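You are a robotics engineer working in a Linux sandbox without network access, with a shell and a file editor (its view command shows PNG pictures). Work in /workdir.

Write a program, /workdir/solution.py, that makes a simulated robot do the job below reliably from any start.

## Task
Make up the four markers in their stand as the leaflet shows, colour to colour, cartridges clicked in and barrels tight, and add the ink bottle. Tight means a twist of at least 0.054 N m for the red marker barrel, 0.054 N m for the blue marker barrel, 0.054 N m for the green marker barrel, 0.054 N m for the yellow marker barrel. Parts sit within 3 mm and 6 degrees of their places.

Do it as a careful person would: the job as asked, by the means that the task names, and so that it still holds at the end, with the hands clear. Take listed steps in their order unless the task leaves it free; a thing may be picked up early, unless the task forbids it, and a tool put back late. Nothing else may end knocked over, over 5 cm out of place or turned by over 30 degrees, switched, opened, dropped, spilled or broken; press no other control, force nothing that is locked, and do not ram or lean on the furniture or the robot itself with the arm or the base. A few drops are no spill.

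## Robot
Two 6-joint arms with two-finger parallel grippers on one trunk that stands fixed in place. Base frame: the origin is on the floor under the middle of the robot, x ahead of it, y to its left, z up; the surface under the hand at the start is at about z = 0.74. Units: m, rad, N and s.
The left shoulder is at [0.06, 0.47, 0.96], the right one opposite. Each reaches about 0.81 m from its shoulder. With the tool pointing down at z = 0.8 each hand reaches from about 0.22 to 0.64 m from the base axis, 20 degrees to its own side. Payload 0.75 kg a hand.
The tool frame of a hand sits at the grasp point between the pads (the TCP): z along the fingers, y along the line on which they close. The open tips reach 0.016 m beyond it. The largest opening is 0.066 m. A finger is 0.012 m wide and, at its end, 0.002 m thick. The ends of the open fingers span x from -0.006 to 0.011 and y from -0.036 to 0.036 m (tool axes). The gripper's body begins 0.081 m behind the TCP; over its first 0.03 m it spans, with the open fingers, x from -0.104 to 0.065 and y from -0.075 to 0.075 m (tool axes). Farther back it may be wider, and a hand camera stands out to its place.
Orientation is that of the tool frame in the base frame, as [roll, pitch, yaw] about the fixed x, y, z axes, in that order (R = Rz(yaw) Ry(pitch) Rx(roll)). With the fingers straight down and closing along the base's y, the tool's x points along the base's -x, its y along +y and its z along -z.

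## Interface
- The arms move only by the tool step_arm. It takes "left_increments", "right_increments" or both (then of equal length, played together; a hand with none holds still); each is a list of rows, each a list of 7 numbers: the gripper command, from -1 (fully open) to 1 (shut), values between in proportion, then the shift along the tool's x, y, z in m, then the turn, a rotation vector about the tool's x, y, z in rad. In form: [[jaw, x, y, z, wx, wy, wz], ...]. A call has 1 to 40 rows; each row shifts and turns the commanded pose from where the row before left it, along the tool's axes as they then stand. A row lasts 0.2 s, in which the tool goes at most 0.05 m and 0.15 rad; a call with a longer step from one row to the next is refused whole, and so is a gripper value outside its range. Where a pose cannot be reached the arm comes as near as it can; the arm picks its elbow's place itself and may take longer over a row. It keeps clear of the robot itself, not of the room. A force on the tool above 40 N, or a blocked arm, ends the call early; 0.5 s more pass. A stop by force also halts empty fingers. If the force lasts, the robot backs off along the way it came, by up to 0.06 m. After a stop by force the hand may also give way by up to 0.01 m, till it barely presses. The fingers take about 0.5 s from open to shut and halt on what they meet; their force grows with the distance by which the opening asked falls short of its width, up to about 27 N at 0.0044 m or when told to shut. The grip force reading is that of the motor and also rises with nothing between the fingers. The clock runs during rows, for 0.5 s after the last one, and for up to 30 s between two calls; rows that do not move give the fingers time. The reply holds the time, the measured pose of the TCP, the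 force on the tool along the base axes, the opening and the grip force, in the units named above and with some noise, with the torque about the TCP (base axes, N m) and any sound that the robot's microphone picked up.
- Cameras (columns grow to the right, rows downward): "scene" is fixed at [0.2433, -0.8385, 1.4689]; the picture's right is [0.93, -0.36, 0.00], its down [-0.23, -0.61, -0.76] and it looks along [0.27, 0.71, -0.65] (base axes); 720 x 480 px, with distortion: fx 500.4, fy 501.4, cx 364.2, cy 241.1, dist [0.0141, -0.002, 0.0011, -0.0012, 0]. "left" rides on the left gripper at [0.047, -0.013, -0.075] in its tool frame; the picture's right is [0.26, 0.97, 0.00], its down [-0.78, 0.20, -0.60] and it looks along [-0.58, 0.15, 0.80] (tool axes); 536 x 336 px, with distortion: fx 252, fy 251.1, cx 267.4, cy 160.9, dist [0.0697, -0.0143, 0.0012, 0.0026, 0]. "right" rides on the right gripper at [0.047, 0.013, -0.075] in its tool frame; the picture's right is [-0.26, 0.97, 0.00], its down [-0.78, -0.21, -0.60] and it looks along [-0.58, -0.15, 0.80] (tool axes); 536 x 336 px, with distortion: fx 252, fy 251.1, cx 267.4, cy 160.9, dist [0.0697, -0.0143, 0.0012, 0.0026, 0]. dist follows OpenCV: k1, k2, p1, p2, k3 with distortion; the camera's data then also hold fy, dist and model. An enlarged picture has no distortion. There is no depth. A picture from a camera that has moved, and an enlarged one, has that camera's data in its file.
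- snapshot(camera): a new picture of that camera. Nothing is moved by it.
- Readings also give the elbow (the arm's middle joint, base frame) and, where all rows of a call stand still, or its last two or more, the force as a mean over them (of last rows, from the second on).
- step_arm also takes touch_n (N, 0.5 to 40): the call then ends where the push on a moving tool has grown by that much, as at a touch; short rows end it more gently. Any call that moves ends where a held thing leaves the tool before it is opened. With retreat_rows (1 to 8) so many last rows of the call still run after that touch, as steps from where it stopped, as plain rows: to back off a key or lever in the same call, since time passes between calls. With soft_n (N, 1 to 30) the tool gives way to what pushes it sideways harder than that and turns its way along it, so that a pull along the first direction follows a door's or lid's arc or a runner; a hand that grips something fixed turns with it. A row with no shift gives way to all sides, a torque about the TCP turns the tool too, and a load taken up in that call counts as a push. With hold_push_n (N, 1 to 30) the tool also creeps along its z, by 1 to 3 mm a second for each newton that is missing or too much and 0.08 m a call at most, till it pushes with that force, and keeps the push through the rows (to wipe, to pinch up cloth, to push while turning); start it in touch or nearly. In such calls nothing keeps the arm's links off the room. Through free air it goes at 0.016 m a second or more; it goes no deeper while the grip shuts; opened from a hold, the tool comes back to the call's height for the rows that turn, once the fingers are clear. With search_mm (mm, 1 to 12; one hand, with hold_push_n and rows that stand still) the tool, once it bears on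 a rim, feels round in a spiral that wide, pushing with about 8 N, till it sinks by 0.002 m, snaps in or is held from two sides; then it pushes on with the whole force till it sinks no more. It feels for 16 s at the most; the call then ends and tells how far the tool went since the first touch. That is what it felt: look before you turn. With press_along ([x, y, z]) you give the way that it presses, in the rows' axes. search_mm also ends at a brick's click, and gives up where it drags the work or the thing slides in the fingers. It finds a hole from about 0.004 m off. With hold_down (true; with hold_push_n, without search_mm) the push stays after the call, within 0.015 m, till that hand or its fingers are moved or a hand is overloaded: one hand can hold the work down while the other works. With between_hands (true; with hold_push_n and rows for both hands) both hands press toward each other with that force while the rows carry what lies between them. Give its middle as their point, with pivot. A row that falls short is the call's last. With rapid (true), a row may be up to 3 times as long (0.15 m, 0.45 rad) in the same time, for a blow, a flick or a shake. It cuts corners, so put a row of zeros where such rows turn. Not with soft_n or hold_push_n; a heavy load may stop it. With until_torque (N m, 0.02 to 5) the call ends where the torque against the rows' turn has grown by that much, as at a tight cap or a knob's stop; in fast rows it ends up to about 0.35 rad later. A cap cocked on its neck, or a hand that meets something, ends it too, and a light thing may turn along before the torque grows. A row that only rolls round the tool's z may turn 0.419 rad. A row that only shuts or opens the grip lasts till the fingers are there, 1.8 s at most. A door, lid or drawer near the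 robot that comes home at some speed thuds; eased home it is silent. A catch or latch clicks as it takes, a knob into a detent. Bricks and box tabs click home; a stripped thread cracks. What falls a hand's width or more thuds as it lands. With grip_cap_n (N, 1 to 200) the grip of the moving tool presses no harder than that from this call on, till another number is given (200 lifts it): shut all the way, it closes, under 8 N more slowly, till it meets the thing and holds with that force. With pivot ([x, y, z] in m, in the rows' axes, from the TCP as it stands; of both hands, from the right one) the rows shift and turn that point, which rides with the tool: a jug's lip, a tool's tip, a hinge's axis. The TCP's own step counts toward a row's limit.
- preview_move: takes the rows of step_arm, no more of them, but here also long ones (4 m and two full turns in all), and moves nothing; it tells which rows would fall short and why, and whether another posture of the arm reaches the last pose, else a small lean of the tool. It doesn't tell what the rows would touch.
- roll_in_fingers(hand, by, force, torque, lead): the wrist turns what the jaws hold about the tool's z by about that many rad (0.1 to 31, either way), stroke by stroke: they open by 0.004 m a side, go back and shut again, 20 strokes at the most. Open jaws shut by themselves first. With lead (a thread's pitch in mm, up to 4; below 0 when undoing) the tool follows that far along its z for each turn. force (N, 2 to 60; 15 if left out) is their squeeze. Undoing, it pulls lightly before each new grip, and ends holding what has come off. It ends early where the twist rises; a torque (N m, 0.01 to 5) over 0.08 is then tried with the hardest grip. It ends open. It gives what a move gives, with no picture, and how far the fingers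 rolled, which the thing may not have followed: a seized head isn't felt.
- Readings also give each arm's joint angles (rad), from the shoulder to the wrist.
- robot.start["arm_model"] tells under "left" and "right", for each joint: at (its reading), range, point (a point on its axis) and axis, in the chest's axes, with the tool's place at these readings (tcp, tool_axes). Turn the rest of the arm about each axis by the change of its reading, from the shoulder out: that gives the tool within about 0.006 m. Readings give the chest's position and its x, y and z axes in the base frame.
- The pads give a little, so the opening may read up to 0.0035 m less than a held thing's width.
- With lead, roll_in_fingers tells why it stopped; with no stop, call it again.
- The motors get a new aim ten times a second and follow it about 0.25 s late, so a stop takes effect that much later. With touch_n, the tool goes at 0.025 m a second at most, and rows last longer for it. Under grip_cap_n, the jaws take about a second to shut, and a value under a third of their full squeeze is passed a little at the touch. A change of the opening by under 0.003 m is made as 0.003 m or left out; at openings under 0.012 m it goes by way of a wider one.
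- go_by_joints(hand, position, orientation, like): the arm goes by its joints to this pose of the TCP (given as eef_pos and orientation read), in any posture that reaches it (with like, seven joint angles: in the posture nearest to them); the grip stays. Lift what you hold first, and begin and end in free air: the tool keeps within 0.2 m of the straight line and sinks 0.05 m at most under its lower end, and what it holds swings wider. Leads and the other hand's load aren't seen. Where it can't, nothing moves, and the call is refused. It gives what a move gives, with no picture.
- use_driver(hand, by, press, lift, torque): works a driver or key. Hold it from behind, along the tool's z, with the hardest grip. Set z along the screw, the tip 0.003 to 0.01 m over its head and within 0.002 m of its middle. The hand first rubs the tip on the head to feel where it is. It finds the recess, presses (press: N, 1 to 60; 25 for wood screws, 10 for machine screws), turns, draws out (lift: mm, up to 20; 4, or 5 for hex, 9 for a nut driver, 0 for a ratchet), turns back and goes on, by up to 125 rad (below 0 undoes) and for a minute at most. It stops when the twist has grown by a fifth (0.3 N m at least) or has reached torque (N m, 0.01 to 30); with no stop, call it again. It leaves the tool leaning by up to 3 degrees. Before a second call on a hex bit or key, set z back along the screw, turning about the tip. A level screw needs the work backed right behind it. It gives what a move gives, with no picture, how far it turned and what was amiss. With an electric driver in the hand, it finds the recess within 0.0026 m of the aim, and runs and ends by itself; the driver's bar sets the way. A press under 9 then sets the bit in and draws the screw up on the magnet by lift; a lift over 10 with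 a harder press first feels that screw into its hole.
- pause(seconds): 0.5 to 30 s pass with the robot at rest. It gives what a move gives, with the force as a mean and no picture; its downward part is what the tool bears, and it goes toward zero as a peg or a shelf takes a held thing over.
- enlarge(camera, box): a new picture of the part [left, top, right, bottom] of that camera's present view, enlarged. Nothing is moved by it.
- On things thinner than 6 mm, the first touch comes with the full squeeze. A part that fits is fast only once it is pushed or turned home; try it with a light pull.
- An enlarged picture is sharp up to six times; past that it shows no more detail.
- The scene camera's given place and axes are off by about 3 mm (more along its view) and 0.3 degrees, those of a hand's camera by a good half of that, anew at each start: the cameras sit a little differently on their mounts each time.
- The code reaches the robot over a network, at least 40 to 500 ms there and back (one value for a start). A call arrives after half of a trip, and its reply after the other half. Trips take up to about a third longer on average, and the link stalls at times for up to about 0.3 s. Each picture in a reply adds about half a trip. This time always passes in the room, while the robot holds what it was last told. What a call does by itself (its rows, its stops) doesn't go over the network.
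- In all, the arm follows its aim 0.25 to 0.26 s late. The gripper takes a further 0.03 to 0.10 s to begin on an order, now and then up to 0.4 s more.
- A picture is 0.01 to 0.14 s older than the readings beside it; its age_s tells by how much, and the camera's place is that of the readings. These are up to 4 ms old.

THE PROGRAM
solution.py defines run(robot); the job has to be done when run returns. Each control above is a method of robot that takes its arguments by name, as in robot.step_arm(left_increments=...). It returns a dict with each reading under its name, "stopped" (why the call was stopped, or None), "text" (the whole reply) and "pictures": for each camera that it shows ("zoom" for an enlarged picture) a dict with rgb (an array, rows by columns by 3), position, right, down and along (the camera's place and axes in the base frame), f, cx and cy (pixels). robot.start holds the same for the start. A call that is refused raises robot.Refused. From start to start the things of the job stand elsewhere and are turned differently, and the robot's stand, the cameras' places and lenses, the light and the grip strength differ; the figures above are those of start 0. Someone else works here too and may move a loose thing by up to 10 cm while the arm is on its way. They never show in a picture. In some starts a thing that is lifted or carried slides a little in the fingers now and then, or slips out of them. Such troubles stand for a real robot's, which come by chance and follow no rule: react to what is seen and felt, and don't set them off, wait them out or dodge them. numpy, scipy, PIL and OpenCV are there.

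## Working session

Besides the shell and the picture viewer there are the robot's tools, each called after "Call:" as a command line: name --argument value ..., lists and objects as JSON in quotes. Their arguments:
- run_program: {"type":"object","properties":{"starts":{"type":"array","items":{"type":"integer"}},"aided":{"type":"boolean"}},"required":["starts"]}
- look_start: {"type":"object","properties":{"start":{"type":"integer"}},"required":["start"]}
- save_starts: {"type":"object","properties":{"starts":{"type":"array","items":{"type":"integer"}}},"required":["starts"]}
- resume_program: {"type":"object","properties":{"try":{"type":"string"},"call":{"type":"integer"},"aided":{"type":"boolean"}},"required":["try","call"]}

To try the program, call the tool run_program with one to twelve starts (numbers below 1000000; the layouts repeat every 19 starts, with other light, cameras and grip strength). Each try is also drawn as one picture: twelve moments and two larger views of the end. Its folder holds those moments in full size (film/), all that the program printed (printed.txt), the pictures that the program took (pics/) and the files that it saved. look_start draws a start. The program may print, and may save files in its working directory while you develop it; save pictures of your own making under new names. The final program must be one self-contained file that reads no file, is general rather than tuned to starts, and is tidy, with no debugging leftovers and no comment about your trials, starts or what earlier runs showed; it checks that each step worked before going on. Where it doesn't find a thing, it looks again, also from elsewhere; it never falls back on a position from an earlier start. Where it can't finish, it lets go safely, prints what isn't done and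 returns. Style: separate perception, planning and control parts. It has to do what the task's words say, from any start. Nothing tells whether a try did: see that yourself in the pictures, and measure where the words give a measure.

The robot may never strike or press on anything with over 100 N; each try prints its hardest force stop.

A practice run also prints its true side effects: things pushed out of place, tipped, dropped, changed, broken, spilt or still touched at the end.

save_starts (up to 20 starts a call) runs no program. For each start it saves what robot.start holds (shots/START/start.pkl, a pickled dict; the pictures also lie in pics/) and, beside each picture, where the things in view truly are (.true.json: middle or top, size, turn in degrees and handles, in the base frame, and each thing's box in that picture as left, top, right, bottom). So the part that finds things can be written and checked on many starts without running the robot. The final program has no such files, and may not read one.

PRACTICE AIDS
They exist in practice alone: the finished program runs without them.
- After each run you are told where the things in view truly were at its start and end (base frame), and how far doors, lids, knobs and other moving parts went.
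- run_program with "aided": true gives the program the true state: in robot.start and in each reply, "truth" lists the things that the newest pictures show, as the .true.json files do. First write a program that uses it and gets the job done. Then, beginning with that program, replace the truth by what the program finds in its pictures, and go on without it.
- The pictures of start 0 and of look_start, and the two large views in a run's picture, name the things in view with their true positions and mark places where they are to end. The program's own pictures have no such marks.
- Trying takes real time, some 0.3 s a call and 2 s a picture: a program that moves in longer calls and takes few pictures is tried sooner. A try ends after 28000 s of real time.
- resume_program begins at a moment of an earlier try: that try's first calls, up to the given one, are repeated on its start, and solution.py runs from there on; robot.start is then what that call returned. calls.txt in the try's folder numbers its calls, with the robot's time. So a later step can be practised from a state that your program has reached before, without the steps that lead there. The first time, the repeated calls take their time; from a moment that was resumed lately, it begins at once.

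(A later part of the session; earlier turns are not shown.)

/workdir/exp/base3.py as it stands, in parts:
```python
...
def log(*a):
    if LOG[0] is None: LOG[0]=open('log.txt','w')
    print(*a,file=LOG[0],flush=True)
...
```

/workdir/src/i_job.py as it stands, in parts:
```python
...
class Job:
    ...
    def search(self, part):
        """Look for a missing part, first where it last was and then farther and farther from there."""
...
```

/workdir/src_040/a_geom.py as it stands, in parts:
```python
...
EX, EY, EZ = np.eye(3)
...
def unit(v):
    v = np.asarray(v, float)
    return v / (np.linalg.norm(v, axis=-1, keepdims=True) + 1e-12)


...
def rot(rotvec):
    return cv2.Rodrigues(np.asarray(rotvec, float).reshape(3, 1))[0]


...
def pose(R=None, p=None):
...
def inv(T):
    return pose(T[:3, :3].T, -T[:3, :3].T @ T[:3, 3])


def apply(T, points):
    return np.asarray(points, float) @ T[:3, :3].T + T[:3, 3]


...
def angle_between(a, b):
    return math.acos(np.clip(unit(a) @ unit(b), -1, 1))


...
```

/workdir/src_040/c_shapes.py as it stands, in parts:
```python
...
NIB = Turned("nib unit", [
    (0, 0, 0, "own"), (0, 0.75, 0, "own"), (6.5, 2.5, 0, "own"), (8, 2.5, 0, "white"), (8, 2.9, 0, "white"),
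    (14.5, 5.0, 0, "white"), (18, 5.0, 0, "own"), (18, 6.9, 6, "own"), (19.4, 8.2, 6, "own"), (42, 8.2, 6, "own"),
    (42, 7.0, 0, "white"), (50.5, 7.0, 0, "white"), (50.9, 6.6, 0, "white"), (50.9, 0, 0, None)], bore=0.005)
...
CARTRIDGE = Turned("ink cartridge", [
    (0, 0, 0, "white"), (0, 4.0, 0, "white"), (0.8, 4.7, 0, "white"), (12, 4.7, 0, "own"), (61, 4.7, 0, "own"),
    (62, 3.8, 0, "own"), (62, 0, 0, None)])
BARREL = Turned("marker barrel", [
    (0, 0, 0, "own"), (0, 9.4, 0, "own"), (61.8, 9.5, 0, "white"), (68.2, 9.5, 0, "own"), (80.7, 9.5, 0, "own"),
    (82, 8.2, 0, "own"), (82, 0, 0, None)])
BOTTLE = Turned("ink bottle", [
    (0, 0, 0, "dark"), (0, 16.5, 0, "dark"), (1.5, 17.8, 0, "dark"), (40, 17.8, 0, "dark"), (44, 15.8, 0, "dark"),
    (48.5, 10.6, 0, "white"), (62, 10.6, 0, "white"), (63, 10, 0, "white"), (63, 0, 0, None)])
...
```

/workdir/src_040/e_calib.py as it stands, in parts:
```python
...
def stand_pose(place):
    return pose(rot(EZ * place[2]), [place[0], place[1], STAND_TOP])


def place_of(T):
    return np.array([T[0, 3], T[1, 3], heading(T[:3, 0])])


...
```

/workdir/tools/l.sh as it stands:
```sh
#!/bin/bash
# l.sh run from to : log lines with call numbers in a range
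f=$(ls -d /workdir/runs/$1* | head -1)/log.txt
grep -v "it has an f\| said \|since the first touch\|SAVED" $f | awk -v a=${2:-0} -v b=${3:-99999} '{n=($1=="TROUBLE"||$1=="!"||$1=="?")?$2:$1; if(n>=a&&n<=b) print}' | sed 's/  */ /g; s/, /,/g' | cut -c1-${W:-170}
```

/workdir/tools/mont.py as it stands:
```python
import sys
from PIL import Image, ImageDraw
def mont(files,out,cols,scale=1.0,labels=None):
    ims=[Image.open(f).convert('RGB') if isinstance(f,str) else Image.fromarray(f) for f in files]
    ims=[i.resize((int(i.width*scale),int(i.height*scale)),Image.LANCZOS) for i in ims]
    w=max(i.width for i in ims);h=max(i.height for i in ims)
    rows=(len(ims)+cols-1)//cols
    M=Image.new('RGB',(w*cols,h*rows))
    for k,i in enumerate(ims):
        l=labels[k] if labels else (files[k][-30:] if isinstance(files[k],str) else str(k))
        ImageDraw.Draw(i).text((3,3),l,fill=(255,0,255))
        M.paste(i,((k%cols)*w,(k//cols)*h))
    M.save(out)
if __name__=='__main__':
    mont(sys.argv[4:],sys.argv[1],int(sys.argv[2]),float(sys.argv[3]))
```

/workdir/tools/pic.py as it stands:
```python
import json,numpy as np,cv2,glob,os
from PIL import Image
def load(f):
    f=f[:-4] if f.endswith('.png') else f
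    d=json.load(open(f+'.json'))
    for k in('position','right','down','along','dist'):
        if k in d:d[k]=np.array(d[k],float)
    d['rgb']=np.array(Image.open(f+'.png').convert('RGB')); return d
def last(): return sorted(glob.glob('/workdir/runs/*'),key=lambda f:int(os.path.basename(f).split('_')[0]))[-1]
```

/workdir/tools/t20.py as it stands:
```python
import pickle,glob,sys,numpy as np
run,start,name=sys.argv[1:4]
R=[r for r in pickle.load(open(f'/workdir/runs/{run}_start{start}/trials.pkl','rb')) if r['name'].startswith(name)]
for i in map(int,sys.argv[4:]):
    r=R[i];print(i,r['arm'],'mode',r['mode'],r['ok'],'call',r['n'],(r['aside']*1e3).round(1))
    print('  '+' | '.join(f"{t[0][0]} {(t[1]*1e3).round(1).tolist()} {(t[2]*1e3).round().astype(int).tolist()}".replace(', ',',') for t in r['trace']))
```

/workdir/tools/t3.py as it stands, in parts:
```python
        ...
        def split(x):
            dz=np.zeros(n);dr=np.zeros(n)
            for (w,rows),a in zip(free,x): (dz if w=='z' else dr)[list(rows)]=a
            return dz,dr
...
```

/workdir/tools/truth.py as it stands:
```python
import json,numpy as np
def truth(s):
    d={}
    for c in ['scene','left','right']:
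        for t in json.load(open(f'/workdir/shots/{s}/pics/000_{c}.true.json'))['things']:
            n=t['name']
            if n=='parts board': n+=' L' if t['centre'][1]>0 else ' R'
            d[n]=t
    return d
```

```bash
cd /workdir; python tools/t20.py 044 0 "green marker" 6; python tools/t20.py 044 1 "green marker" 7; python tools/t20.py 044 10 "yellow marker" 5;  python tools/t20.py 044 11 "yellow marker" 6 7;  python tools/t20.py 044 12 "yellow marker" 2 3
```

```text
6 right mode 2 False call 741 [0.5 0.5 0. ]
  l [-0.9,-2.0,23.1] [4,21,-1,-4,-3,-3] | l [-0.9,-1.1,21.3] [3,20,-2,-3,-6,-4] | l [-1.1,-1.4,19.4] [2,19,-1,-2,-11,-4] | l [0.6,1.3,18.6] [2,19,-1,-2,-6,-1] | l [1.2,2.1,17.1] [1,19,3,-2,-5,-1] | l [2.0,2.5,17.0] [0,20,3,0,0,-2] | l [1.4,1.9,15.1] [0,20,1,0,5,-3] | l [1.5,1.8,15.0] [0,21,3,1,5,-3] | l [1.3,1.4,15.1] [-1,22,5,2,4,-3] | l [1.2,1.3,15.0] [-1,25,8,3,1,-2] | l [1.5,1.3,15.0] [-1,27,11,5,-2,-7] | l [1.7,1.5,15.1] [-1,30,14,5,-3,-5] | l [1.7,1.5,15.0] [-1,33,17,5,-6,-6] | b [1.7,1.5,15.0] [-1,33,17,5,-6,-6] | a [2.2,0.3,14.3] [0,33,13,7,-3,-4]
7 right mode 3 False call 1145 [-0.6  0.4  0. ]
  l [-1.2,-1.2,16.5] [2,25,-5,-2,-1,5] | l [-1.0,-1.1,16.4] [4,27,-5,-3,-5,7] | l [-0.4,0.1,16.4] [2,28,-3,1,-7,3] | l [-0.1,2.0,16.3] [1,31,0,0,-7,1] | l [0.2,2.6,16.2] [0,33,4,-1,-8,0] | l [0.8,3.7,16.0] [-1,37,6,-2,-3,-2] | l [1.0,3.7,16.0] [-2,38,11,-3,-3,-3] | b [1.0,3.7,16.0] [-2,38,11,-3,-3,-3] | a [0.8,3.0,15.9] [-3,37,18,-8,8,-6]
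5 right mode 1 False call 1029 [-0. -0.  0.]
  
6 right mode 2 False call 1086 [ 0. -0.  0.]
  l [0.9,-0.5,16.5] [5,12,12,1,-5,7] | l [1.0,0.3,16.2] [4,17,13,3,-7,5] | l [0.9,1.1,16.1] [2,22,15,5,-8,2] | l [0.7,2.2,15.8] [2,25,17,3,-7,0] | l [0.8,2.8,15.9] [1,30,18,1,-6,-2] | l [0.6,2.8,15.7] [1,34,22,-2,-7,-3] | b [0.6,2.8,15.7] [1,34,22,-2,-7,-3] | a [-0.6,-0.0,13.5] [2,34,13,-2,-5,0]
7 right mode 3 False call 1104 [-0.6  0.4  0. ]
  l [0.1,-0.9,23.1] [2,11,-7,2,1,-5] | l [0.5,-0.5,23.0] [3,12,-5,3,-3,-5] | l [1.9,1.8,22.8] [6,13,-3,1,3,2] | l [1.7,1.7,22.5] [5,13,0,5,4,-3] | l [0.4,1.9,21.9] [6,14,1,1,5,-2] | l [-0.6,0.7,20.8] [6,12,4,0,-1,-1] | l [-0.9,0.5,19.7] [5,14,6,0,-6,0] | l [-0.6,1.3,17.7] [5,14,8,0,-6,-1] | l [-0.2,1.7,16.2] [4,15,11,-1,-8,-1] | l [0.2,2.1,16.0] [4,18,15,-1,-11,0] | l [0.6,2.5,15.8] [4,25,12,-2,-4,1] | l [0.6,2.4,15.8] [4,29,16,-2,-7,1] | b [0.6,2.4,15.8] [4,29,16,-2,-7,1] | a [0.5,1.9,15.8] [0,30,18,-8,0,0]
2 right mode 2 False call 1068 [-0.7  0.1  0. ]
  l [0.1,-0.6,17.2] [4,14,8,2,-3,-2] | l [-1.0,-0.4,14.6] [4,17,4,2,-1,1] | l [-2.0,-0.0,11.3] [2,15,5,1,-5,2] | l [-1.5,0.4,10.8] [2,15,7,0,-7,2] | l [-1.2,0.7,8.1] [1,14,9,0,-8,4] | l [-0.0,2.0,8.0] [0,16,13,0,-8,-1] | l [1.0,2.8,7.8] [-1,16,14,0,-2,-2] | l [1.2,2.7,7.8] [-1,17,16,1,2,-3] | l [1.0,2.0,7.8] [-1,22,15,1,5,-4] | l [0.9,1.8,7.8] [-1,25,17,0,5,0] | l [-0.2,0.9,7.6] [-1,32,11,0,9,0] | b [-0.2,0.9,7.6] [-1,32,11,0,9,0] | a [-2.2,-1.1,7.2] [-1,33,11,0,-1,-1]
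3 right mode 3 False call 1084 [-0.3 -1.1  0. ]
  l [-0.8,1.3,16.8] [-6,17,-4,6,4,-11] | l [-0.9,-1.0,15.4] [-3,16,-1,0,-1,-5] | l [0.3,0.0,15.2] [-2,18,2,-2,-1,-6] | l [0.6,0.1,14.9] [-2,19,3,-3,0,-7] | l [0.6,-2.4,12.3] [-1,20,-1,2,1,-7] | l [0.2,-2.9,10.0] [0,22,-2,3,0,-7] | l [0.1,-2.8,8.5] [1,23,-1,4,-4,-7] | l [0.7,-1.8,8.2] [2,25,2,4,-7,-7] | l [1.7,-0.4,8.1] [2,28,4,5,-4,-5] | l [2.8,0.8,8.0] [3,31,7,5,2,-4] | b [2.8,0.8,8.0] [3,31,7,5,2,-4] | a [1.8,0.6,7.9] [1,37,15,8,8,-1]
```

```bash
cd /workdir; cat > tools/t22.py <<'E'
import pickle,glob,sys,numpy as np
R=[dict(r,start=f.split('_start')[1].split('/')[0]) for f in sorted(glob.glob(f'/workdir/runs/044_*/trials.pkl')) for r in pickle.load(open(f,'rb'))]
for r in R:
    if r['kind'].endswith('barrel'):
        tr=[(t[1]*1e3,t[2]*1e3) for t in r['trace']]
        near=[(p,l) for p,l in tr if 13.5<p[2]<18.2]
        if not near: continue
        passed=any(p[2]<12.5 for p,l in tr)
        print(r['start'],'pass' if passed else 'STALL','maxlag',max(int(l[1]) for p,l in near),' '.join(f'({p[0]:.1f},{p[1]:.1f},{p[2]:.1f})' for p,l in near[:2]+near[-2:]))
E
python tools/t22.py; W=200 tools/l.sh 044_start10 1029 1200 | head -70
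```

```text
0 pass maxlag 22 (-2.3,-3.1,16.4) (-2.3,-2.6,14.1) (-2.3,-2.6,14.1) (-0.9,-1.0,14.1)
0 STALL maxlag 2 (1.1,1.1,17.3) (-0.3,-0.6,17.1) (0.5,0.6,17.6) (-0.2,2.1,16.9)
0 pass maxlag 22 (-0.3,-0.7,17.3) (-0.2,-0.6,14.9) (-0.3,-0.7,17.3) (-0.2,-0.6,14.9)
0 STALL maxlag 38 (1.2,0.9,17.5) (2.0,-0.2,17.5) (0.1,0.8,16.7) (-1.9,-0.6,15.5)
0 pass maxlag 21 (-1.1,-0.3,14.5) (-1.0,-0.2,14.4) (-1.1,-0.3,14.5) (-1.0,-0.2,14.4)
0 STALL maxlag 5 (1.4,0.9,17.8) (1.4,1.1,17.8) (1.6,1.0,17.4) (-0.1,-0.3,16.6)
0 STALL maxlag 33 (1.2,2.1,17.1) (2.0,2.5,17.0) (1.7,1.5,15.0) (2.2,0.3,14.3)
0 pass maxlag 24 (0.6,0.3,16.6) (0.4,-1.0,14.3) (0.6,0.3,16.6) (0.4,-1.0,14.3)
1 pass maxlag 22 (0.6,-1.3,18.0) (0.7,-1.0,15.9) (0.6,-1.3,18.0) (0.7,-1.0,15.9)
1 STALL maxlag 6 (0.2,0.6,16.9) (0.3,0.6,16.9) (0.6,0.6,16.9) (0.9,-0.8,17.2)
1 pass maxlag 19 (-0.7,-0.3,17.8) (-0.4,0.1,16.6) (-0.7,-0.3,17.8) (-0.4,0.1,16.6)
1 STALL maxlag 35 (0.3,-1.0,17.6) (0.5,0.1,17.8) (0.5,-0.3,17.9) (0.4,-2.3,16.4)
1 pass maxlag 24 (-0.9,-0.6,16.4) (-1.1,-0.5,16.4) (-1.1,-0.5,16.4) (1.1,1.7,13.9)
1 STALL maxlag 5 (1.1,1.1,17.7) (1.0,0.9,17.1) (0.8,0.3,14.3) (0.8,0.3,14.3)
1 pass maxlag 15 (1.0,0.8,16.6) (1.3,0.9,15.8) (1.3,0.9,15.8) (1.1,0.3,15.1)
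1 STALL maxlag 38 (-1.2,-1.2,16.5) (-1.0,-1.1,16.4) (1.0,3.7,16.0) (0.8,3.0,15.9)
10 pass maxlag 7 (0.4,0.3,17.2) (0.9,1.1,16.4) (0.9,1.1,16.4) (0.8,0.8,14.7)
10 pass maxlag -2 (-0.3,-1.8,17.3) (0.4,1.2,16.6) (0.3,0.9,14.0) (0.3,0.9,14.0)
10 pass maxlag -8 (0.1,0.5,17.2) (0.6,1.6,17.0) (0.1,0.1,15.8) (0.4,0.4,14.8)
10 STALL maxlag 38 (0.4,-0.8,17.4) (0.2,-0.7,16.9) (1.5,3.1,16.4) (1.2,2.4,15.9)
11 pass maxlag 17 (0.4,-1.9,15.9) (0.7,-1.4,14.3) (0.4,-1.9,15.9) (0.7,-1.4,14.3)
11 pass maxlag 14 (0.1,-1.4,17.5) (0.3,-1.6,16.1) (0.3,-1.6,16.1) (0.3,-1.6,16.0)
11 STALL maxlag 16 (-0.8,0.1,17.9) (-1.1,-0.0,16.8) (0.2,1.7,16.1) (-1.1,0.4,15.6)
11 pass maxlag 13 (-0.4,-1.7,17.9) (-0.3,-1.0,15.8) (-0.4,-1.7,17.9) (-0.3,-1.0,15.8)
11 STALL maxlag 33 (0.2,1.4,18.1) (-0.0,0.3,16.7) (2.3,2.6,16.1) (2.3,2.6,16.1)
11 pass maxlag 13 (-1.0,-1.7,14.7) (-0.7,-1.4,14.3) (-1.0,-1.7,14.7) (-0.7,-1.4,14.3)
11 STALL maxlag 33 (0.9,-0.5,16.5) (1.0,0.3,16.2) (0.6,2.8,15.7) (0.6,2.8,15.7)
11 STALL maxlag 29 (-0.6,1.3,17.7) (-0.2,1.7,16.2) (0.6,2.4,15.8) (0.5,1.9,15.8)
12 pass maxlag 20 (-0.9,-1.4,15.6) (-0.9,-1.4,15.6)
12 pass maxlag -8 (-0.8,-0.3,16.3) (0.3,0.8,15.9) (1.0,1.4,15.2) (0.6,1.0,14.9)
12 pass maxlag 16 (0.1,-0.6,17.2) (-1.0,-0.4,14.6) (0.1,-0.6,17.2) (-1.0,-0.4,14.6)
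12 pass maxlag 18 (-0.8,1.3,16.8) (-0.9,-1.0,15.4) (0.3,0.0,15.2) (0.6,0.1,14.9)
12 pass maxlag 14 (1.0,0.6,17.2) (0.3,0.1,16.9) (0.9,2.1,16.4) (1.6,2.5,15.9)
12 pass maxlag 22 (-1.9,-2.0,15.8) (-1.9,-2.0,15.8)
4 pass maxlag 26 (-0.1,-4.9,16.7) (-0.4,-3.6,15.1) (-0.1,-4.9,16.7) (-0.4,-3.6,15.1)
4 pass maxlag 25 (-2.2,-2.6,17.3) (-1.2,-1.2,15.9) (-1.2,-1.2,15.9) (-0.5,-0.5,15.4)
4 STALL maxlag 34 (-2.7,-4.5,15.8) (-2.7,-4.5,15.8)
4 pass maxlag 22 (-1.6,-3.1,15.7) (-0.0,-1.4,14.5) (-1.6,-3.1,15.7) (-0.0,-1.4,14.5)
4 STALL maxlag 10 (0.4,1.1,17.9) (-0.3,-0.3,17.5) (-0.3,-0.3,17.5) (-0.5,-1.6,17.1)
4 pass maxlag 24 (-0.5,-2.6,16.3) (-0.4,-2.4,16.0) (-0.4,-2.4,16.0) (0.6,-0.3,15.0)
4 pass maxlag 10 (-0.6,-1.1,16.7) (-1.4,-0.1,16.9) (0.8,0.2,14.2) (0.8,0.2,14.2)
7 pass maxlag 17 (-0.9,-2.3,14.9) (0.1,-1.3,14.3) (-0.9,-2.3,14.9) (0.1,-1.3,14.3)
7 STALL maxlag 10 (1.0,-0.2,16.2) (1.1,-0.3,16.1) (0.8,-0.4,14.4) (0.8,-0.4,14.4)
7 pass maxlag 18 (-0.3,0.1,16.3) (0.1,0.1,15.0) (-0.3,0.1,16.3) (0.1,0.1,15.0)
7 pass maxlag 15 (-0.6,0.5,17.1) (0.1,-0.3,15.4) (-0.6,0.5,17.1) (0.1,-0.3,15.4)
7 pass maxlag 34 (-0.9,1.0,17.0) (-0.5,1.1,16.8) (-0.2,0.4,16.9) (0.7,-0.2,16.7)
7 pass maxlag 17 (0.8,-0.1,17.8) (0.8,0.3,16.1) (0.8,-0.1,17.8) (0.8,0.3,16.1)
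7 pass maxlag 18 (0.0,0.2,17.5) (-0.3,-0.0,16.8) (-0.3,-0.0,16.8) (0.3,0.1,14.0)
 1029 stand v149 ([-0.1,0.5,0.2,-0.1,-0.1,0.2],0.96,126) 
 1029 probe r [4.3,0.4,22.6] lag [0,21,-3,1,6,2] w 0.0177
 1032 held v150 ([0.3,0.5,-0.1,0.5,-0.3,0.0],0.68,77) ([0.343,0.025,0.87],61.0,4)
 1034 stand v151 ([0.1,-0.3,0.1,-0.1,-0.0,-0.2],0.97,126) 
 1034 probe r [-0.5,-0.3,33.2] lag [4,-21,-1,2,0,-1] w 0.0177
 1046 probe r [1.2,2.4,15.9] lag [6,38,10,6,3,0] w 0.0177
 1049 held v152 ([-0.1,-0.5,0.7,-0.5,0.1,0.0],0.68,77) ([0.342,0.025,0.865],62.0,3)
 1051 stand v153 ([0.0,0.0,0.2,-0.1,-0.1,0.2],0.97,127) 
 1051 probe r [4.1,-1.3,28.0] lag [2,25,-17,3,0,5] w 0.0177
TROUBLE 1053 trouble no free way for the right arm ['advance','deliver','insert','insert','approach_seat','view_stand','go']
 1058 locate v154 ([-0.3,1.1,0.7,2.5,0.3,-0.3],0.98,211) (([0.346,-0.025,0.76],92.0,0),array([ 0.342 ,-0.0248,1.6053]))
 1060 stand v155 ([0.6,-0.8,-0.0,-0.0,0.0,-0.0],1.0,214) 
 1062 held v156 ([0.2,0.5,-0.0,0.5,-0.1,0.0],0.52,59) ([0.342,0.024,0.907],76.0,4)
 1064 stand v157 ([-0.4,-0.4,1.2,-0.1,0.1,0.4],0.96,101) 
 1068 probe r [-0.3,0.2,55.5] lag [5,16,9,-2,-7,0] w 0.0177
 1079 probe r [0.1,0.5,15.3] lag [1,42,12,0,-2,4] w 0.0177
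 1081 held v158 ([0.3,1.1,-0.2,1.3,-0.3,0.0],0.57,64) ([0.343,0.025,0.864],77.0,2)
 1083 stand v159 ([-0.0,0.3,1.0,-0.2,0.1,-0.1],0.97,104) 
 1083 probe r [-0.2,-1.9,20.1] lag [6,-23,6,-1,-7,7] w 0.0177
 1092 probe r [-0.6,-0.3,16.7] lag [3,0,3,1,-5,2] w 0.0177
 1094 held v160 ([-0.0,-0.4,0.0,-0.3,0.0,0.0],0.62,69) ([0.344,0.024,0.867],77.0,1)
 1096 stand v161 ([0.2,0.2,1.0,-0.2,0.1,0.0],0.98,104) 
 1096 probe r [-0.1,-0.4,26.6] lag [4,17,12,5,-8,0] w 0.0177
 1107 probe r [0.1,0.2,15.0] lag [2,37,16,-2,-2,-2] w 0.0177
 1109 held v162 ([0.5,0.6,0.3,0.5,-0.4,0.0],0.56,63) ([0.343,0.025,0.865],77.0,2)
 1111 stand v163 ([-0.3,-0.2,1.1,-0.2,0.1,0.0],0.97,105) 
 1111 probe r [0.0,-1.5,25.0] lag [6,-24,8,-1,-8,2] w 0.0177
 1119 probe r [-0.2,-0.7,21.1] lag [4,-1,4,1,-7,0] w 0.0177
 1121 held v164 ([-0.3,-3.4,0.5,-3.0,0.3,0.0],0.63,69) ([0.345,0.026,0.87],77.0,1)
 1123 stand v165 ([0.1,-0.0,1.0,-0.2,0.0,0.0],0.96,102) 
 1123 probe r [2.0,0.2,31.2] lag [4,20,-6,5,4,-4] w 0.0177
 1131 probe r [-0.5,-0.7,24.0] lag [2,9,4,4,-4,1] w 0.0177
 1133 held v166 ([0.5,-0.2,-0.2,-0.1,-0.4,-0.0],0.5,56) ([0.342,0.027,0.878],77.0,2)
 1135 stand v167 ([-0.3,0.1,0.8,-0.2,0.0,-0.0],0.97,105) 
 1135 probe r [-1.4,-1.6,37.5] lag [0,13,10,0,-9,-4] w 0.0177
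 1146 probe r [0.6,1.4,15.6] lag [2,39,12,1,3,-3] w 0.0177
 1148 held v168 ([0.5,3.6,-0.2,3.2,-0.5,0.0],0.59,66) ([0.342,0.025,0.865],77.0,3)
 1150 stand v169 ([0.1,0.0,0.9,-0.2,0.1,-0.0],0.97,102) 
 1150 probe r [1.7,-1.0,22.6] lag [4,-28,17,3,-14,-1] w 0.0177
 1160 probe r [-1.3,0.0,16.4] lag [3,2,4,2,-10,-2] w 0.0177
 1162 held v170 ([-0.4,-1.5,0.1,-1.2,0.3,0.0],0.58,63) ([0.345,0.025,0.868],77.0,0)
 1164 stand v171 ([-0.1,0.0,1.1,-0.2,0.0,0.0],0.97,104) 
 1164 probe r [-0.1,-0.2,26.9] lag [1,21,-12,4,7,2] w 0.0177
 1175 probe r [0.4,1.3,15.1] lag [0,29,15,2,2,-1] w 0.0177
TROUBLE 1176 trouble the yellow marker barrel didn't go in ['advance','deliver','insert','insert']
 1181 locate v172 ([-0.2,0.7,0.5,2.6,0.4,-0.3],0.98,203) (([0.346,-0.025,0.76],92.0,0),array([ 0.3419,-0.0249,1.6058]))
 1183 stand v173 ([1.1,-1.0,-0.1,-0.0,-0.1,-0.0],0.98,209) 
 1185 held v174 ([-0.3,-1.8,0.8,-1.8,0.2,0.0],0.65,70) ([0.343,0.026,0.91],77.0,2)
 1187 stand v175 ([-1.2,-0.1,1.3,-0.1,0.0,0.3],0.95,103) 
 1193 probe r [-0.3,-0.9,58.2] lag [0,12,9,1,-8,-3] w 0.0177
```

```bash
cd /workdir; ls runs/044_start10 | grep -v "^view_" | head -30; ls runs/044_start10/pics | head; ls runs/044_start10/pics | wc -l; head -c 600 runs/044_start10/calls.txt; f=$(ls runs/044_start10/pics/*.json | tail -1); cat $f | head -c 1500; df -h /workdir | tail -1
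```

```text
calls.txt
film
film.png
follow.pkl
log.txt
pics
printed.txt
solution.py
state_ink_bottle.pkl
state_red_ink_cartridge.pkl
state_red_nib_unit.pkl
state_survey.pkl
state_yellow_ink_cartridge.pkl
state_yellow_nib_unit.pkl
trials.pkl
000_left.json
000_left.png
000_right.json
000_right.png
000_scene.json
000_scene.png
006_scene.json
006_scene.png
008_left.json
008_left.png
556
1 0.9 s go_by_joints
2 4.8 s step_arm
3 5.8 s go_by_joints
4 10.4 s step_arm
5 10.6 s snapshot
6 14.7 s step_arm
7 14.9 s snapshot
8 23.2 s step_arm
9 23.5 s snapshot
10 26.8 s step_arm
11 27.0 s snapshot
12 30.7 s step_arm
13 30.9 s snapshot
14 39.2 s step_arm
15 39.4 s snapshot
16 43.0 s step_arm
17 43.3 s snapshot
18 52.2 s step_arm
19 56.7 s step_arm
20 57.0 s snapshot
21 63.6 s step_arm
22 66.9 s step_arm
23 67.1 s snapshot
24 75.8 s step_arm
25 76.0 s snapshot
26 79.5 s step_arm
27 79.8 s snapshot
28 85.2 s step_arm
29 85.4 s snapshot
30 93.3 s step_arm
31 93.6 s snapshot
32 96.8 s step_{"position": [0.293, 0.0033, 1.0097], "right": [-0.5045, 0.8619, 0.0509], "down": [0.6175, 0.319, 0.719], "along": [0.6035, 0.3941, -0.6931], "f": 252.0, "cx": 267.4, "cy": 160.9, "fy": 251.1, "dist": [0.0697, -0.0143, 0.0012, 0.0026, 0], "model": "radial", "age_s": 0.09}/dev/vda        252G  6.2G   75G   8% /
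```

```bash
cd /workdir; cat > tools/t23.py <<'E'
import re,sys
exec(open('/workdir/tools/dev.py').read())
out={}
for d in sorted(glob.glob('/workdir/runs/044_*')):
    S=None;last=None
    for l in open(d+'/log.txt'):
        w=l.split()
        if len(w)<3: continue
        if w[1]=='locate':
            m=re.search(r'\(\(\[([^\]]*)\], ([-\d.]+), ',l)
            if m: S=pose(rot(EZ*np.radians(float(m[2]))),np.array(eval(m[1]))+[0,0,.02])
        if w[1]=='held':
            m=re.search(r', ([\d.]+), \d+\) \(\[([^\]]*)\], ([-\d.]+), (\d+)\)',l)
            last=(int(w[0]),int(w[2][1:]),np.array(eval(m[2])),float(m[1]),int(m[4])) if m else None
        if w[1]=='stand' and last and S is not None and int(w[0])-last[0]==2:
            h=pickle.load(open(f'{d}/view_{last[1]:03d}_held.pkl','rb'));s=pickle.load(open(f'{d}/view_{int(w[2][1:]):03d}_stand.pkl','rb'))
            K={'nib unit':NIB,'ink cartridge':CARTRIDGE,'marker barrel':BARREL,'ink bottle':BOTTLE}[h[2]['kind']]
            Se=stand_pose(place_of(s[2]['T']));mid=apply(h[2]['T'],EZ*K.length/2)
            e=Se[:3,:3]@(apply(inv(Se),mid)-apply(inv(S),last[2]))
            tool=h[1]['tool'];x=unit(tool[:3,0]*[1,1,0]);y=np.cross(EZ,x)
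            eye=unit((h[1]['frame'][:3,3]-mid)*[1,1,0])
            sh=np.array([.06,-.47 if h[1]['joints'][0]!=99 and abs(apply(inv(tool),h[1]['frame'][:3,3])[1]-.013)<.006 else .47,0]);rad=unit((mid-sh)*[1,1,0])
            if last[3]>.55: out.setdefault((h[2]['kind'],d[-7:],h[2]['colour'],'R' if sh[1]<0 else 'L'),[]).append([e@x,e@y,e[2],e@rad,x@rad/1000,math.degrees(angle_between(h[2]['T'][:3,2],EZ))/1000,last[4]/1000])
for k in sorted(out):
    a=np.array(out[k])*1000
    print(*k,len(a),'toolx,tooly,z,radial',np.median(a,0)[:4].round(1),'sd',a.std(0)[:2].round(1),'x.rad',a[:,4].mean().round(1),'tilt est/true',np.median(a,0)[5:].round(1))
E
python tools/t23.py
```

```text
ink bottle _start0 None R 6 toolx,tooly,z,radial [-0.4  0.2 -1.5  0.2] sd [0.3 0.5] x.rad -0.8 tilt est/true [0.9 1. ]
ink bottle _start1 None R 7 toolx,tooly,z,radial [-0.8 -0.9 -0.7  1.3] sd [0.3 0.4] x.rad -0.7 tilt est/true [0.3 0. ]
ink bottle _start2 None R 7 toolx,tooly,z,radial [-0.3 -0.1 -0.7 -0.3] sd [0.4 0.7] x.rad 0.8 tilt est/true [0.9 1. ]
ink bottle _start4 None R 6 toolx,tooly,z,radial [-0.2 -0.4 -2.3 -0.2] sd [0.2 0.3] x.rad -0.6 tilt est/true [0.2 0.5]
ink bottle _start7 None R 6 toolx,tooly,z,radial [-0.6 -1.3 -1.5  0.9] sd [0.2 0.5] x.rad -0.9 tilt est/true [0.4 0.5]
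ink bottle start10 None R 7 toolx,tooly,z,radial [ 0.  -0.4  0.1 -0.3] sd [0.8 2.3] x.rad -0.8 tilt est/true [0.4 1. ]
ink bottle start11 None R 6 toolx,tooly,z,radial [-0.6  0.7 -1.1  0.1] sd [0.3 0.3] x.rad 0.7 tilt est/true [0.8 1. ]
ink bottle start12 None R 7 toolx,tooly,z,radial [-0.4 -0.  -0.   0.9] sd [0.8 5.1] x.rad -0.9 tilt est/true [0.7 1. ]
ink cartridge _start0 green L 10 toolx,tooly,z,radial [-2.3 -0.5 -2.3  2.3] sd [0.5 0.3] x.rad -1.0 tilt est/true [0.8 1. ]
ink cartridge _start1 green L 10 toolx,tooly,z,radial [-0.9 -0.7 -1.7  1. ] sd [0.4 0.4] x.rad -0.9 tilt est/true [0.3 0.5]
ink cartridge _start1 red L 10 toolx,tooly,z,radial [ 0.1 -0.6 -2.1 -0. ] sd [0.6 0.6] x.rad -0.9 tilt est/true [0.7 0.5]
ink cartridge _start2 green L 11 toolx,tooly,z,radial [-3.1 -0.1 -1.2  3.1] sd [0.9 0.7] x.rad -0.9 tilt est/true [0.6 2. ]
ink cartridge _start2 red L 10 toolx,tooly,z,radial [-1.7 -0.2 -1.1  0.4] sd [0.4 0.5] x.rad -0.2 tilt est/true [0.5 1. ]
ink cartridge _start4 red L 10 toolx,tooly,z,radial [ 0.2  0.2 -0.  -0.3] sd [0.7 0.4] x.rad -1.0 tilt est/true [1. 2.]
ink cartridge _start4 yellow L 10 toolx,tooly,z,radial [ 0.1 -0.2  0.1  0.1] sd [0.4 0.2] x.rad -0.5 tilt est/true [0.8 1. ]
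ink cartridge _start7 green L 10 toolx,tooly,z,radial [-0.2  0.7 -0.4  0.1] sd [0.4 0.3] x.rad -1.0 tilt est/true [0.7 1. ]
ink cartridge _start7 red L 10 toolx,tooly,z,radial [-0.4  0.4 -0.1  0.3] sd [0.6 0.4] x.rad -0.9 tilt est/true [0.7 1. ]
ink cartridge start10 red L 10 toolx,tooly,z,radial [-0.8 -0.7 -0.9  0.9] sd [0.6 0.2] x.rad -0.9 tilt est/true [0.5 0.5]
ink cartridge start10 yellow L 10 toolx,tooly,z,radial [-1.  -0.7 -1.8 -0.1] sd [0.4 0.4] x.rad -0.5 tilt est/true [0.4 0. ]
ink cartridge start11 red L 10 toolx,tooly,z,radial [-1.8 -0.1 -2.1  1.8] sd [0.5 0.4] x.rad -0.9 tilt est/true [0.5 1. ]
ink cartridge start11 yellow L 10 toolx,tooly,z,radial [-0.7 -0.5 -0.3  0.9] sd [0.7 1. ] x.rad -0.9 tilt est/true [0.7 1. ]
ink cartridge start12 red L 10 toolx,tooly,z,radial [ 0.2 -0.2 -0.1 -0.2] sd [0.5 0.3] x.rad -1.0 tilt est/true [0.7 1.5]
ink cartridge start12 yellow L 10 toolx,tooly,z,radial [-2.4  0.  -0.8  2.5] sd [1.  0.5] x.rad -1.0 tilt est/true [0.9 1. ]
marker barrel _start0 green L 1 toolx,tooly,z,radial [-1.7 -0.3 -1.6  1.7] sd [0. 0.] x.rad -1.0 tilt est/true [0.6 1. ]
marker barrel _start0 green R 25 toolx,tooly,z,radial [-0.8  0.1 -1.1  0.2] sd [0.5 0.5] x.rad -0.4 tilt est/true [1. 1.]
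marker barrel _start1 green R 12 toolx,tooly,z,radial [ 0.8 -0.4 -0.3  0.9] sd [0.3 0.5] x.rad 0.7 tilt est/true [0.8 1. ]
marker barrel _start4 yellow R 11 toolx,tooly,z,radial [ 0.4 -0.8 -1.8 -0.4] sd [0.5 0.3] x.rad -0.9 tilt est/true [1.7 1. ]
marker barrel _start7 green R 11 toolx,tooly,z,radial [-0.   0.9 -0.4 -0.9] sd [0.4 0.3] x.rad 0.0 tilt est/true [0.7 1. ]
marker barrel start10 yellow L 24 toolx,tooly,z,radial [ 0.5 -0.6 -0.8  0.6] sd [0.4 0.3] x.rad 0.0 tilt est/true [0.8 1. ]
marker barrel start10 yellow R 21 toolx,tooly,z,radial [-0.2  0.3  0.2  0. ] sd [0.8 0.7] x.rad -0.9 tilt est/true [1.2 2. ]
marker barrel start11 yellow R 9 toolx,tooly,z,radial [ 0.9 -0.1 -0.5 -0.3] sd [0.3 0.2] x.rad -0.2 tilt est/true [1.4 1. ]
marker barrel start12 yellow R 8 toolx,tooly,z,radial [-0.   2.6  0.2 -0.7] sd [0.6 2.7] x.rad -0.9 tilt est/true [0.7 1. ]
nib unit _start0 green R 9 toolx,tooly,z,radial [-0.4  0.1 -1.4  0. ] sd [0.2 0.3] x.rad -0.3 tilt est/true [0.5 1. ]
nib unit _start1 green R 9 toolx,tooly,z,radial [ 0.  -0.5 -1.2  0.5] sd [0.2 0.3] x.rad 0.2 tilt est/true [0.4 1. ]
nib unit _start1 red R 9 toolx,tooly,z,radial [-0.9 -0.3 -0.8  0.8] sd [0.3 0.3] x.rad -0.6 tilt est/true [0.3 1. ]
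nib unit _start2 green R 9 toolx,tooly,z,radial [-0.2 -0.3 -0.7 -0.3] sd [0.3 0.2] x.rad -0.1 tilt est/true [0.3 1. ]
nib unit _start2 red R 9 toolx,tooly,z,radial [-0.3 -1.  -1.  -0.9] sd [0.5 0.2] x.rad -0.3 tilt est/true [0.4 1. ]
nib unit _start4 red R 9 toolx,tooly,z,radial [ 0.3  0.1 -1.5 -0.2] sd [0.3 0.6] x.rad -0.3 tilt est/true [0.8 1. ]
nib unit _start4 yellow R 9 toolx,tooly,z,radial [-0.6  0.3 -1.8  0.3] sd [0.3 0.2] x.rad 0.0 tilt est/true [0.6 1. ]
nib unit _start7 green R 9 toolx,tooly,z,radial [-0.9  0.5 -1.3 -0.9] sd [0.4 0.4] x.rad 0.5 tilt est/true [0.4 1. ]
nib unit _start7 red R 9 toolx,tooly,z,radial [-0.7  0.3 -1.5 -0.7] sd [0.6 0.3] x.rad 0.5 tilt est/true [1.2 1. ]
nib unit start10 red R 9 toolx,tooly,z,radial [-0.   0.1 -1.2  0.2] sd [0.3 0.5] x.rad -0.7 tilt est/true [0.8 1. ]
nib unit start10 yellow R 9 toolx,tooly,z,radial [ 0.2  0.2 -0.1  0. ] sd [0.4 0.4] x.rad -0.8 tilt est/true [0.4 1. ]
nib unit start11 red R 9 toolx,tooly,z,radial [-0.5  0.3 -0.6  0.6] sd [0.4 0.3] x.rad -1.0 tilt est/true [0.3 1. ]
nib unit start11 yellow R 9 toolx,tooly,z,radial [-0.2  0.2 -0.7  0.1] sd [0.3 0.3] x.rad -0.9 tilt est/true [0.5 1. ]
nib unit start12 red R 9 toolx,tooly,z,radial [ 0.2  0.6 -0.7 -0.3] sd [0.4 0.3] x.rad -0.9 tilt est/true [0.5 1. ]
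nib unit start12 yellow L 13 toolx,tooly,z,radial [-0.2  0.2 -0.1  0.1] sd [1.1 0.4] x.rad -0.8 tilt est/true [1.4 2. ]
```

```bash
cd /workdir; grep -h " done " runs/044_*/log.txt runs/040_*/log.txt | grep -v nib | sed 's/cpu.*//' | awk '{$1="";print}' | sort | cut -c1-90 | head -90
```

```text
 done blue ink cartridge ([-0.0, -0.1, -0.0], -14.0, 0) 1057.4
 done blue ink cartridge ([-0.1, -0.3, -0.0], -13.0, 1) 2027.5
 done blue ink cartridge ([-0.5, 0.9, -0.0], 11.0, 0) 1190.9
 done blue ink cartridge ([0.0, 0.0, -0.0], -28.0, 0) 1211.0
 done blue ink cartridge ([0.4, -0.5, -0.0], 23.0, 0) 1401.3
 done blue marker barrel ([-0.0, -0.1, -0.0], -27.0, 0) 1606.8
 done blue marker barrel ([-0.2, -0.4, -0.0], -24.0, 0) 2057.6
 done blue marker barrel ([-1.0, 0.8, -0.0], -25.0, 1) 2828.4
 done blue marker barrel ([0.0, 0.0, -0.0], -22.0, 0) 1734.6
 done blue marker barrel ([0.4, -0.5, -0.0], -23.0, 0) 2064.4
 done green ink cartridge ([-0.0, -1.0, -0.0], 2.0, 0) 1143.7
 done green ink cartridge ([-0.0, -1.0, -0.0], 23.0, 0) 1211.5
 done green ink cartridge ([-0.0, 0.0, -0.0], -27.0, 0) 1120.5
 done green ink cartridge ([-0.0, 0.0, -0.0], 4.0, 0) 908.2
 done green ink cartridge ([-0.8, 0.5, -0.0], 21.0, 0) 1286.5
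 done green ink cartridge ([0.0, -0.0, -0.0], 28.0, 0) 1315.4
 done green ink cartridge ([0.0, 0.0, -0.0], 16.0, 0) 1224.5
 done green ink cartridge ([0.0, 0.0, -0.0], 26.0, 0) 1284.4
 done green marker barrel ([-0.0, -0.0, -0.0], 3.0, 0) 1798.2
 done green marker barrel ([-0.0, 0.0, -0.0], -21.0, 0) 1966.0
 done green marker barrel ([-0.0, 0.0, -0.0], 17.0, 0) 1875.6
 done green marker barrel ([-0.0, 0.0, -0.0], 23.0, 0) 1860.5
 done green marker barrel ([0.0, -0.0, -0.0], 15.0, 0) 2254.9
 done green marker barrel ([0.0, 0.0, -0.0], -24.0, 0) 1626.3
 done green marker barrel ([0.0, 0.0, -0.0], -28.0, 0) 1916.0
 done green marker barrel ([0.5, 0.8, -0.0], -26.0, 0) 1794.0
 done ink bottle ([-0.2, 0.6, 0.5], 15.0, 0) 1952.5
 done ink bottle ([-0.6, 0.1, 0.5], 10.0, 0) 1784.5
 done ink bottle ([-0.9, 0.4, 0.5], -2.0, 0) 2018.0
 done ink bottle ([-4.0, -0.8, 2.5], -30.0, 10) 2174.3
 done ink bottle ([0.1, -0.4, 0.5], -4.0, 0) 1984.2
 done ink bottle ([0.1, 0.3, 0.5], -6.0, 0) 2720.0
 done ink bottle ([0.1, 0.3, 0.5], 14.0, 0) 1754.9
 done ink bottle ([0.2, -0.1, 0.5], 16.0, 0) 1468.0
 done ink bottle ([0.2, 0.4, 0.5], 15.0, 1) 3363.2
 done ink bottle ([0.4, -0.8, 0.5], -1.0, 0) 2388.5
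 done ink bottle ([0.6, -1.5, 0.5], 16.0, 0) 1874.0
 done ink bottle ([0.6, 0.2, 0.5], 17.0, 0) 2421.9
 done ink bottle ([3.6, 0.5, 2.5], -20.0, 9) 2609.1
 done red ink cartridge ([-0.0, -0.1, -0.0], 2.0, 0) 988.5
 done red ink cartridge ([-0.0, -0.2, -0.0], -30.0, 0) 966.5
 done red ink cartridge ([-0.1, -0.4, -0.0], -5.0, 0) 1313.2
 done red ink cartridge ([-0.1, -0.4, -0.0], 17.0, 0) 1686.4
 done red ink cartridge ([-0.1, -0.4, -0.0], 9.0, 0) 999.3
 done red ink cartridge ([-0.1, 0.4, -0.0], -21.0, 0) 1325.9
 done red ink cartridge ([-0.1, 0.4, -1.0], 16.0, 1) 1932.4
 done red ink cartridge ([-0.1, 0.9, -0.0], -23.0, 0) 999.0
 done red ink cartridge ([-0.2, 0.1, -0.0], -19.0, 0) 916.3
 done red ink cartridge ([-0.8, 0.7, -0.0], 12.0, 0) 1083.2
 done red ink cartridge ([0.0, -0.3, -0.0], 21.0, 0) 1495.5
 done red ink cartridge ([0.1, 0.0, -0.0], -24.0, 0) 1325.5
 done red marker barrel ([-0.0, -1.2, -0.0], -18.0, 0) 1425.8
 done red marker barrel ([-0.1, -0.4, -0.0], 13.0, 0) 1871.3
 done red marker barrel ([-0.1, 0.4, -1.0], -15.0, 1) 2618.9
 done red marker barrel ([-0.2, 0.1, -0.0], 4.0, 0) 1697.5
 done red marker barrel ([-0.4, 0.9, -0.0], 11.0, 0) 1543.6
 done yellow ink cartridge ([-0.3, -0.3, -0.0], -3.0, 0) 1202.9
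 done yellow ink cartridge ([-0.4, -0.5, -0.0], 22.0, 0) 1062.9
 done yellow ink cartridge ([-0.4, 0.5, -0.0], -29.0, 0) 1585.5
 done yellow ink cartridge ([-0.5, 0.1, -0.0], -5.0, 0) 1328.2
 done yellow ink cartridge ([-0.9, -0.5, -0.0], -22.0, 0) 967.8
 done yellow ink cartridge ([-1.0, -0.7, 1.0], 2.0, 1) 2259.3
 done yellow ink cartridge ([0.0, 0.1, -0.0], 3.0, 0) 1233.4
 done yellow ink cartridge ([0.0, 0.2, -0.0], 18.0, 0) 1064.2
 done yellow ink cartridge ([0.2, 0.4, -0.0], -30.0, 0) 1362.7
 done yellow ink cartridge ([0.4, -0.5, -0.0], -26.0, 0) 1309.7
 done yellow marker barrel ([-0.0, -0.0, -0.0], -19.0, 0) 2181.3
 done yellow marker barrel ([-0.0, -1.3, -0.0], -23.0, 0) 1715.4
 done yellow marker barrel ([-0.4, -0.4, -0.0], -18.0, 0) 2411.4
 done yellow marker barrel ([-0.4, -0.5, -0.0], -21.0, 0) 1785.9
 done yellow marker barrel ([-0.4, 0.5, -0.0], -20.0, 0) 2512.9
 done yellow marker barrel ([-0.5, -0.0, -0.0], 18.0, 0) 2267.1
 done yellow marker barrel ([-1.0, 0.1, -0.0], 26.0, 0) 2124.3
 done yellow marker barrel ([0.3, 0.4, -0.0], -25.0, 0) 1598.2
```

```bash
cd /workdir; sed -n 1,263p src/d_find.py | grep -n "def \|^[A-Z_]* =" ; sed -n '/^def fit_part/,/^def find_stand/p' src/d_find.py | head -120
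```

```text
7:TABLE_Z = 0.740
8:STAND_TOP = TABLE_Z + STAND_HEIGHT
9:BOARD_TOP = TABLE_Z + BOARD_HEIGHT
10:LOOSE = np.array([0.05, 0.05, 0.05, 0.3, 0.3, 0.3])
13:def material_map(view, material):
19:def patches(view, material, least=5):
27:def surface_score(view, points, material):
33:def find_stand(view, filled=()):
53:def hiding(view, things):
65:def lying(centre, azimuth, shape):
71:def slide_outline(view, outline, T, reach, normal=EZ):
100:def resting_poses(shape, view, pixel, floor):
112:def seen_span(shape, T):
117:def fit_part(views, shape, colour, T, spread=(0.004, 0.003, 0.1), reach=0.004, span=None):
126:def merit_of(fit, usual):
131:def refit_part(view, shape, colour, T, spread, reach=0.004, span=None, jolt=0.003):
148:def find_parts(view, shape, colour, floor, allowed):
178:def agreed_parts(views, shape, colour, floor, allowed):
189:def find_collars(view, on_board):
195:def find_held(view, shape, colour, grasp):
227:def find_board(views, side):
249:def find_front(views):
def fit_part(views, shape, colour, T, spread=(0.004, 0.003, 0.1), reach=0.004, span=None):
    """Fit a part near a pose; `spread` gives the doubt of its level place, of its height and of its lean."""
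    span = seen_span(shape, T) if span is None else span
    pixels = reach * max(view.focal[0] / norm(view.frame[:3, 3] - T[:3, 3]) for view in views)
    shifts = np.sqrt(np.square(T[:3, :3]).T @ np.square([spread[0], spread[0], spread[1]]))
    return fit_outline(views, lambda eye: shape.outline(eye, colour, span), T, [*shifts, *[spread[2]] * 3],
                       np.maximum(np.array([1.0, 0.5, 0.25, 0.0]) * pixels, [4, 3, 3, 2]))


def merit_of(fit, usual):
    """How convincing a fit is, if about a `usual` number of its outline's points should show."""
    return fit.support * min(1.0, fit.tried / max(usual, 1)) - 0.2 * fit.rms


def refit_part(view, shape, colour, T, spread, reach=0.004, span=None, jolt=0.003):
    """Fit a part near a pose; as long as that isn't convincing, try again from a little to every side."""
    best = fit_part([view], shape, colour, T, spread, reach, span)
    usual = best.tried
    for _ in range(3):
        if merit_of(best, usual) > 0.83:
            break
        start = best.T if best.support > 0.4 else T
        fits = [fit_part([view], shape, colour, start @ pose(p=jolt * way), spread, reach, span)
                for way in np.vstack([np.eye(3), -np.eye(3), 2 * EZ, -2 * EZ])]
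        other = max(fits, key=lambda fit: merit_of(fit, usual))
        if merit_of(other, usual) < merit_of(best, usual) + 0.025:
            break
        best = other
    return best


def find_parts(view, shape, colour, floor, allowed):
    """Fits of all parts of one kind and colour in a picture, the best first.

    `floor(points)` gives the heights of what lies under points, `allowed(point)` whether a part may be there.
    """
    material = {BOTTLE: "dark", COLLAR: "pale wood"}.get(shape, colour)
    eye, fits = view.frame[:3, 3], []
    for patch in patches(view, material):
        pixel = patch.mean(0)
        place = view.on_plane(pixel, BOARD_TOP + shape.radius)
        area = len(patch) * (norm(place - eye) / view.focal[0]) ** 2 / (2 * shape.radius * shape.length)
        if not 0.08 < area < 5:
            continue
        guesses = sorted((slide_outline(view, shape.outline(apply(inv(T), eye), colour, seen_span(shape, T)), T, 0.015)
                          for T in resting_poses(shape, view, pixel, floor) if allowed(T[:3, 3])),
                         key=lambda guess: -guess[0])
        for score, T in guesses[:3]:
            if score > max(0.3, 0.75 * guesses[0][0]):
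                fit = fit_part([view], shape, colour, T, (0.01, 0.004, 0.12))
                fit.score = score * fit.support
                if fit.support > 0.45 and fit.count > 15:
                    fits.append(fit)
    distinct = []
    for fit in sorted(fits, key=lambda fit: -fit.score):
        middle = EZ * shape.length / 2
        if all(norm(apply(fit.T, middle) - apply(other.T, middle)) > 0.015 for other in distinct):
            distinct.append(fit)
    return distinct


def agreed_parts(views, shape, colour, floor, allowed):
    """Fits of one kind of part from several pictures, scored by how well all the pictures bear each of them out."""
    fits = sorted((fit for view in views for fit in find_parts(view, shape, colour, floor, allowed)),
                  key=lambda fit: -fit.score)[:6]
    for fit in fits:
        checks = [fit_part([view], shape, colour, fit.T, (0.002, 0.001, 0.03), 0.003) for view in views]
        seen = [check.support for check in checks if check.tried > 0.6 * fit.tried]
        fit.score *= np.mean(seen + [0.5])
    return sorted(fits, key=lambda fit: -fit.score)


def find_collars(view, on_board):
    """Poses of the wooden collars that stand on the boards."""
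    fits = find_parts(view, COLLAR, None, lambda points: [BOARD_TOP], on_board)
    return [pose(p=fit.T[:3, 3]) for fit in fits if fit.score > 0.3]


def find_held(view, shape, colour, grasp):
    """The best fit of a part that the fingers should hold in a given grasp, though it may have slid or rolled."""
    eye, expected = view.frame[:3, 3], view.tool @ grasp
    fits = [refit_part(view, shape, colour, expected, (0.002, 0.002, 0.04), 0.003, (-1, 1))]
    usual = fits[0].tried
    if merit_of(fits[0], usual) < 0.68:
        guesses = []
        for lean in (0.0, -0.12, 0.12, -0.25, 0.25, -0.4, 0.4):
            T = view.tool @ pose(p=PAD) @ pose(rot(EY * lean)) @ pose(p=-PAD) @ grasp
            normal = unit(np.cross(T[:3, 2], view.tool[:3, 1]))
            normal = normal * np.sign(normal @ (eye - T[:3, 3]))
            for along in (-0.006, 0.0, 0.006):
                moved = T @ shift(z=along)
                guesses.append((slide_outline(view, shape.outline(apply(inv(moved), eye), colour), moved, 0.009, normal),
                                0.1 * abs(lean)))
        guesses.sort(key=lambda guess: guess[1] - guess[0][0])
        rolls = np.radians([0, 15, 30, -15] if shape is NIB else [0])
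        others = [fit_part([view], shape, colour, turned(T, roll), (0.003, 0.003, 0.1), 0.003, (-1, 1))
                  for T in [expected] + [guess[0][1] for guess in guesses[:5]] for roll in rolls]
        others.sort(key=lambda fit: -merit_of(fit, usual))
        fits += [refit_part(view, shape, colour, fit.T, (0.003, 0.003, 0.1), 0.003, (-1, 1)) for fit in others[:2]]
    for fit in fits:
        between = abs(apply(inv(view.tool) @ fit.T, EZ * shape.length / 2)[1])
        beside = norm(apply(inv(fit.T) @ view.tool, PAD)[:2])
        slid = max(norm(apply(fit.T, end) - apply(expected, end)) for end in (0 * EZ, shape.length * EZ))
        fit.score = merit_of(fit, usual) - 50 * (max(0.0, between - 0.002) + max(0.0, beside - 0.006)) - 4 * slid
    best = max(fits, key=lambda fit: fit.score)
    roll = heading((inv(expected) @ best.T)[:3, 0])
    best.T = turned(best.T, (wrap(roll, math.pi / 3) if shape is NIB else 0.0) - roll)
    return best


def find_board(views, side):
    """The best fit of the parts board on one side (1 for left), or None."""
    points = np.vstack([np.zeros((0, 3))] + [view.on_plane(patch[::7], BOARD_TOP) for view in views
                                             for patch in patches(view, "mat", 400)])
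    points = points[(np.abs(points[:, 0] - 0.46) < 0.3) & (np.abs(points[:, 1] - side * 0.35) < 0.45)]
    if len(points) < 100:
        return None
    cells = np.zeros((90, 120), np.float32)
    corner = np.array([0.01, side * 0.35 - 0.6, BOARD_TOP])
    cells[tuple(((points - corner)[:, :2] / 0.01).astype(int).T)] = 1
```

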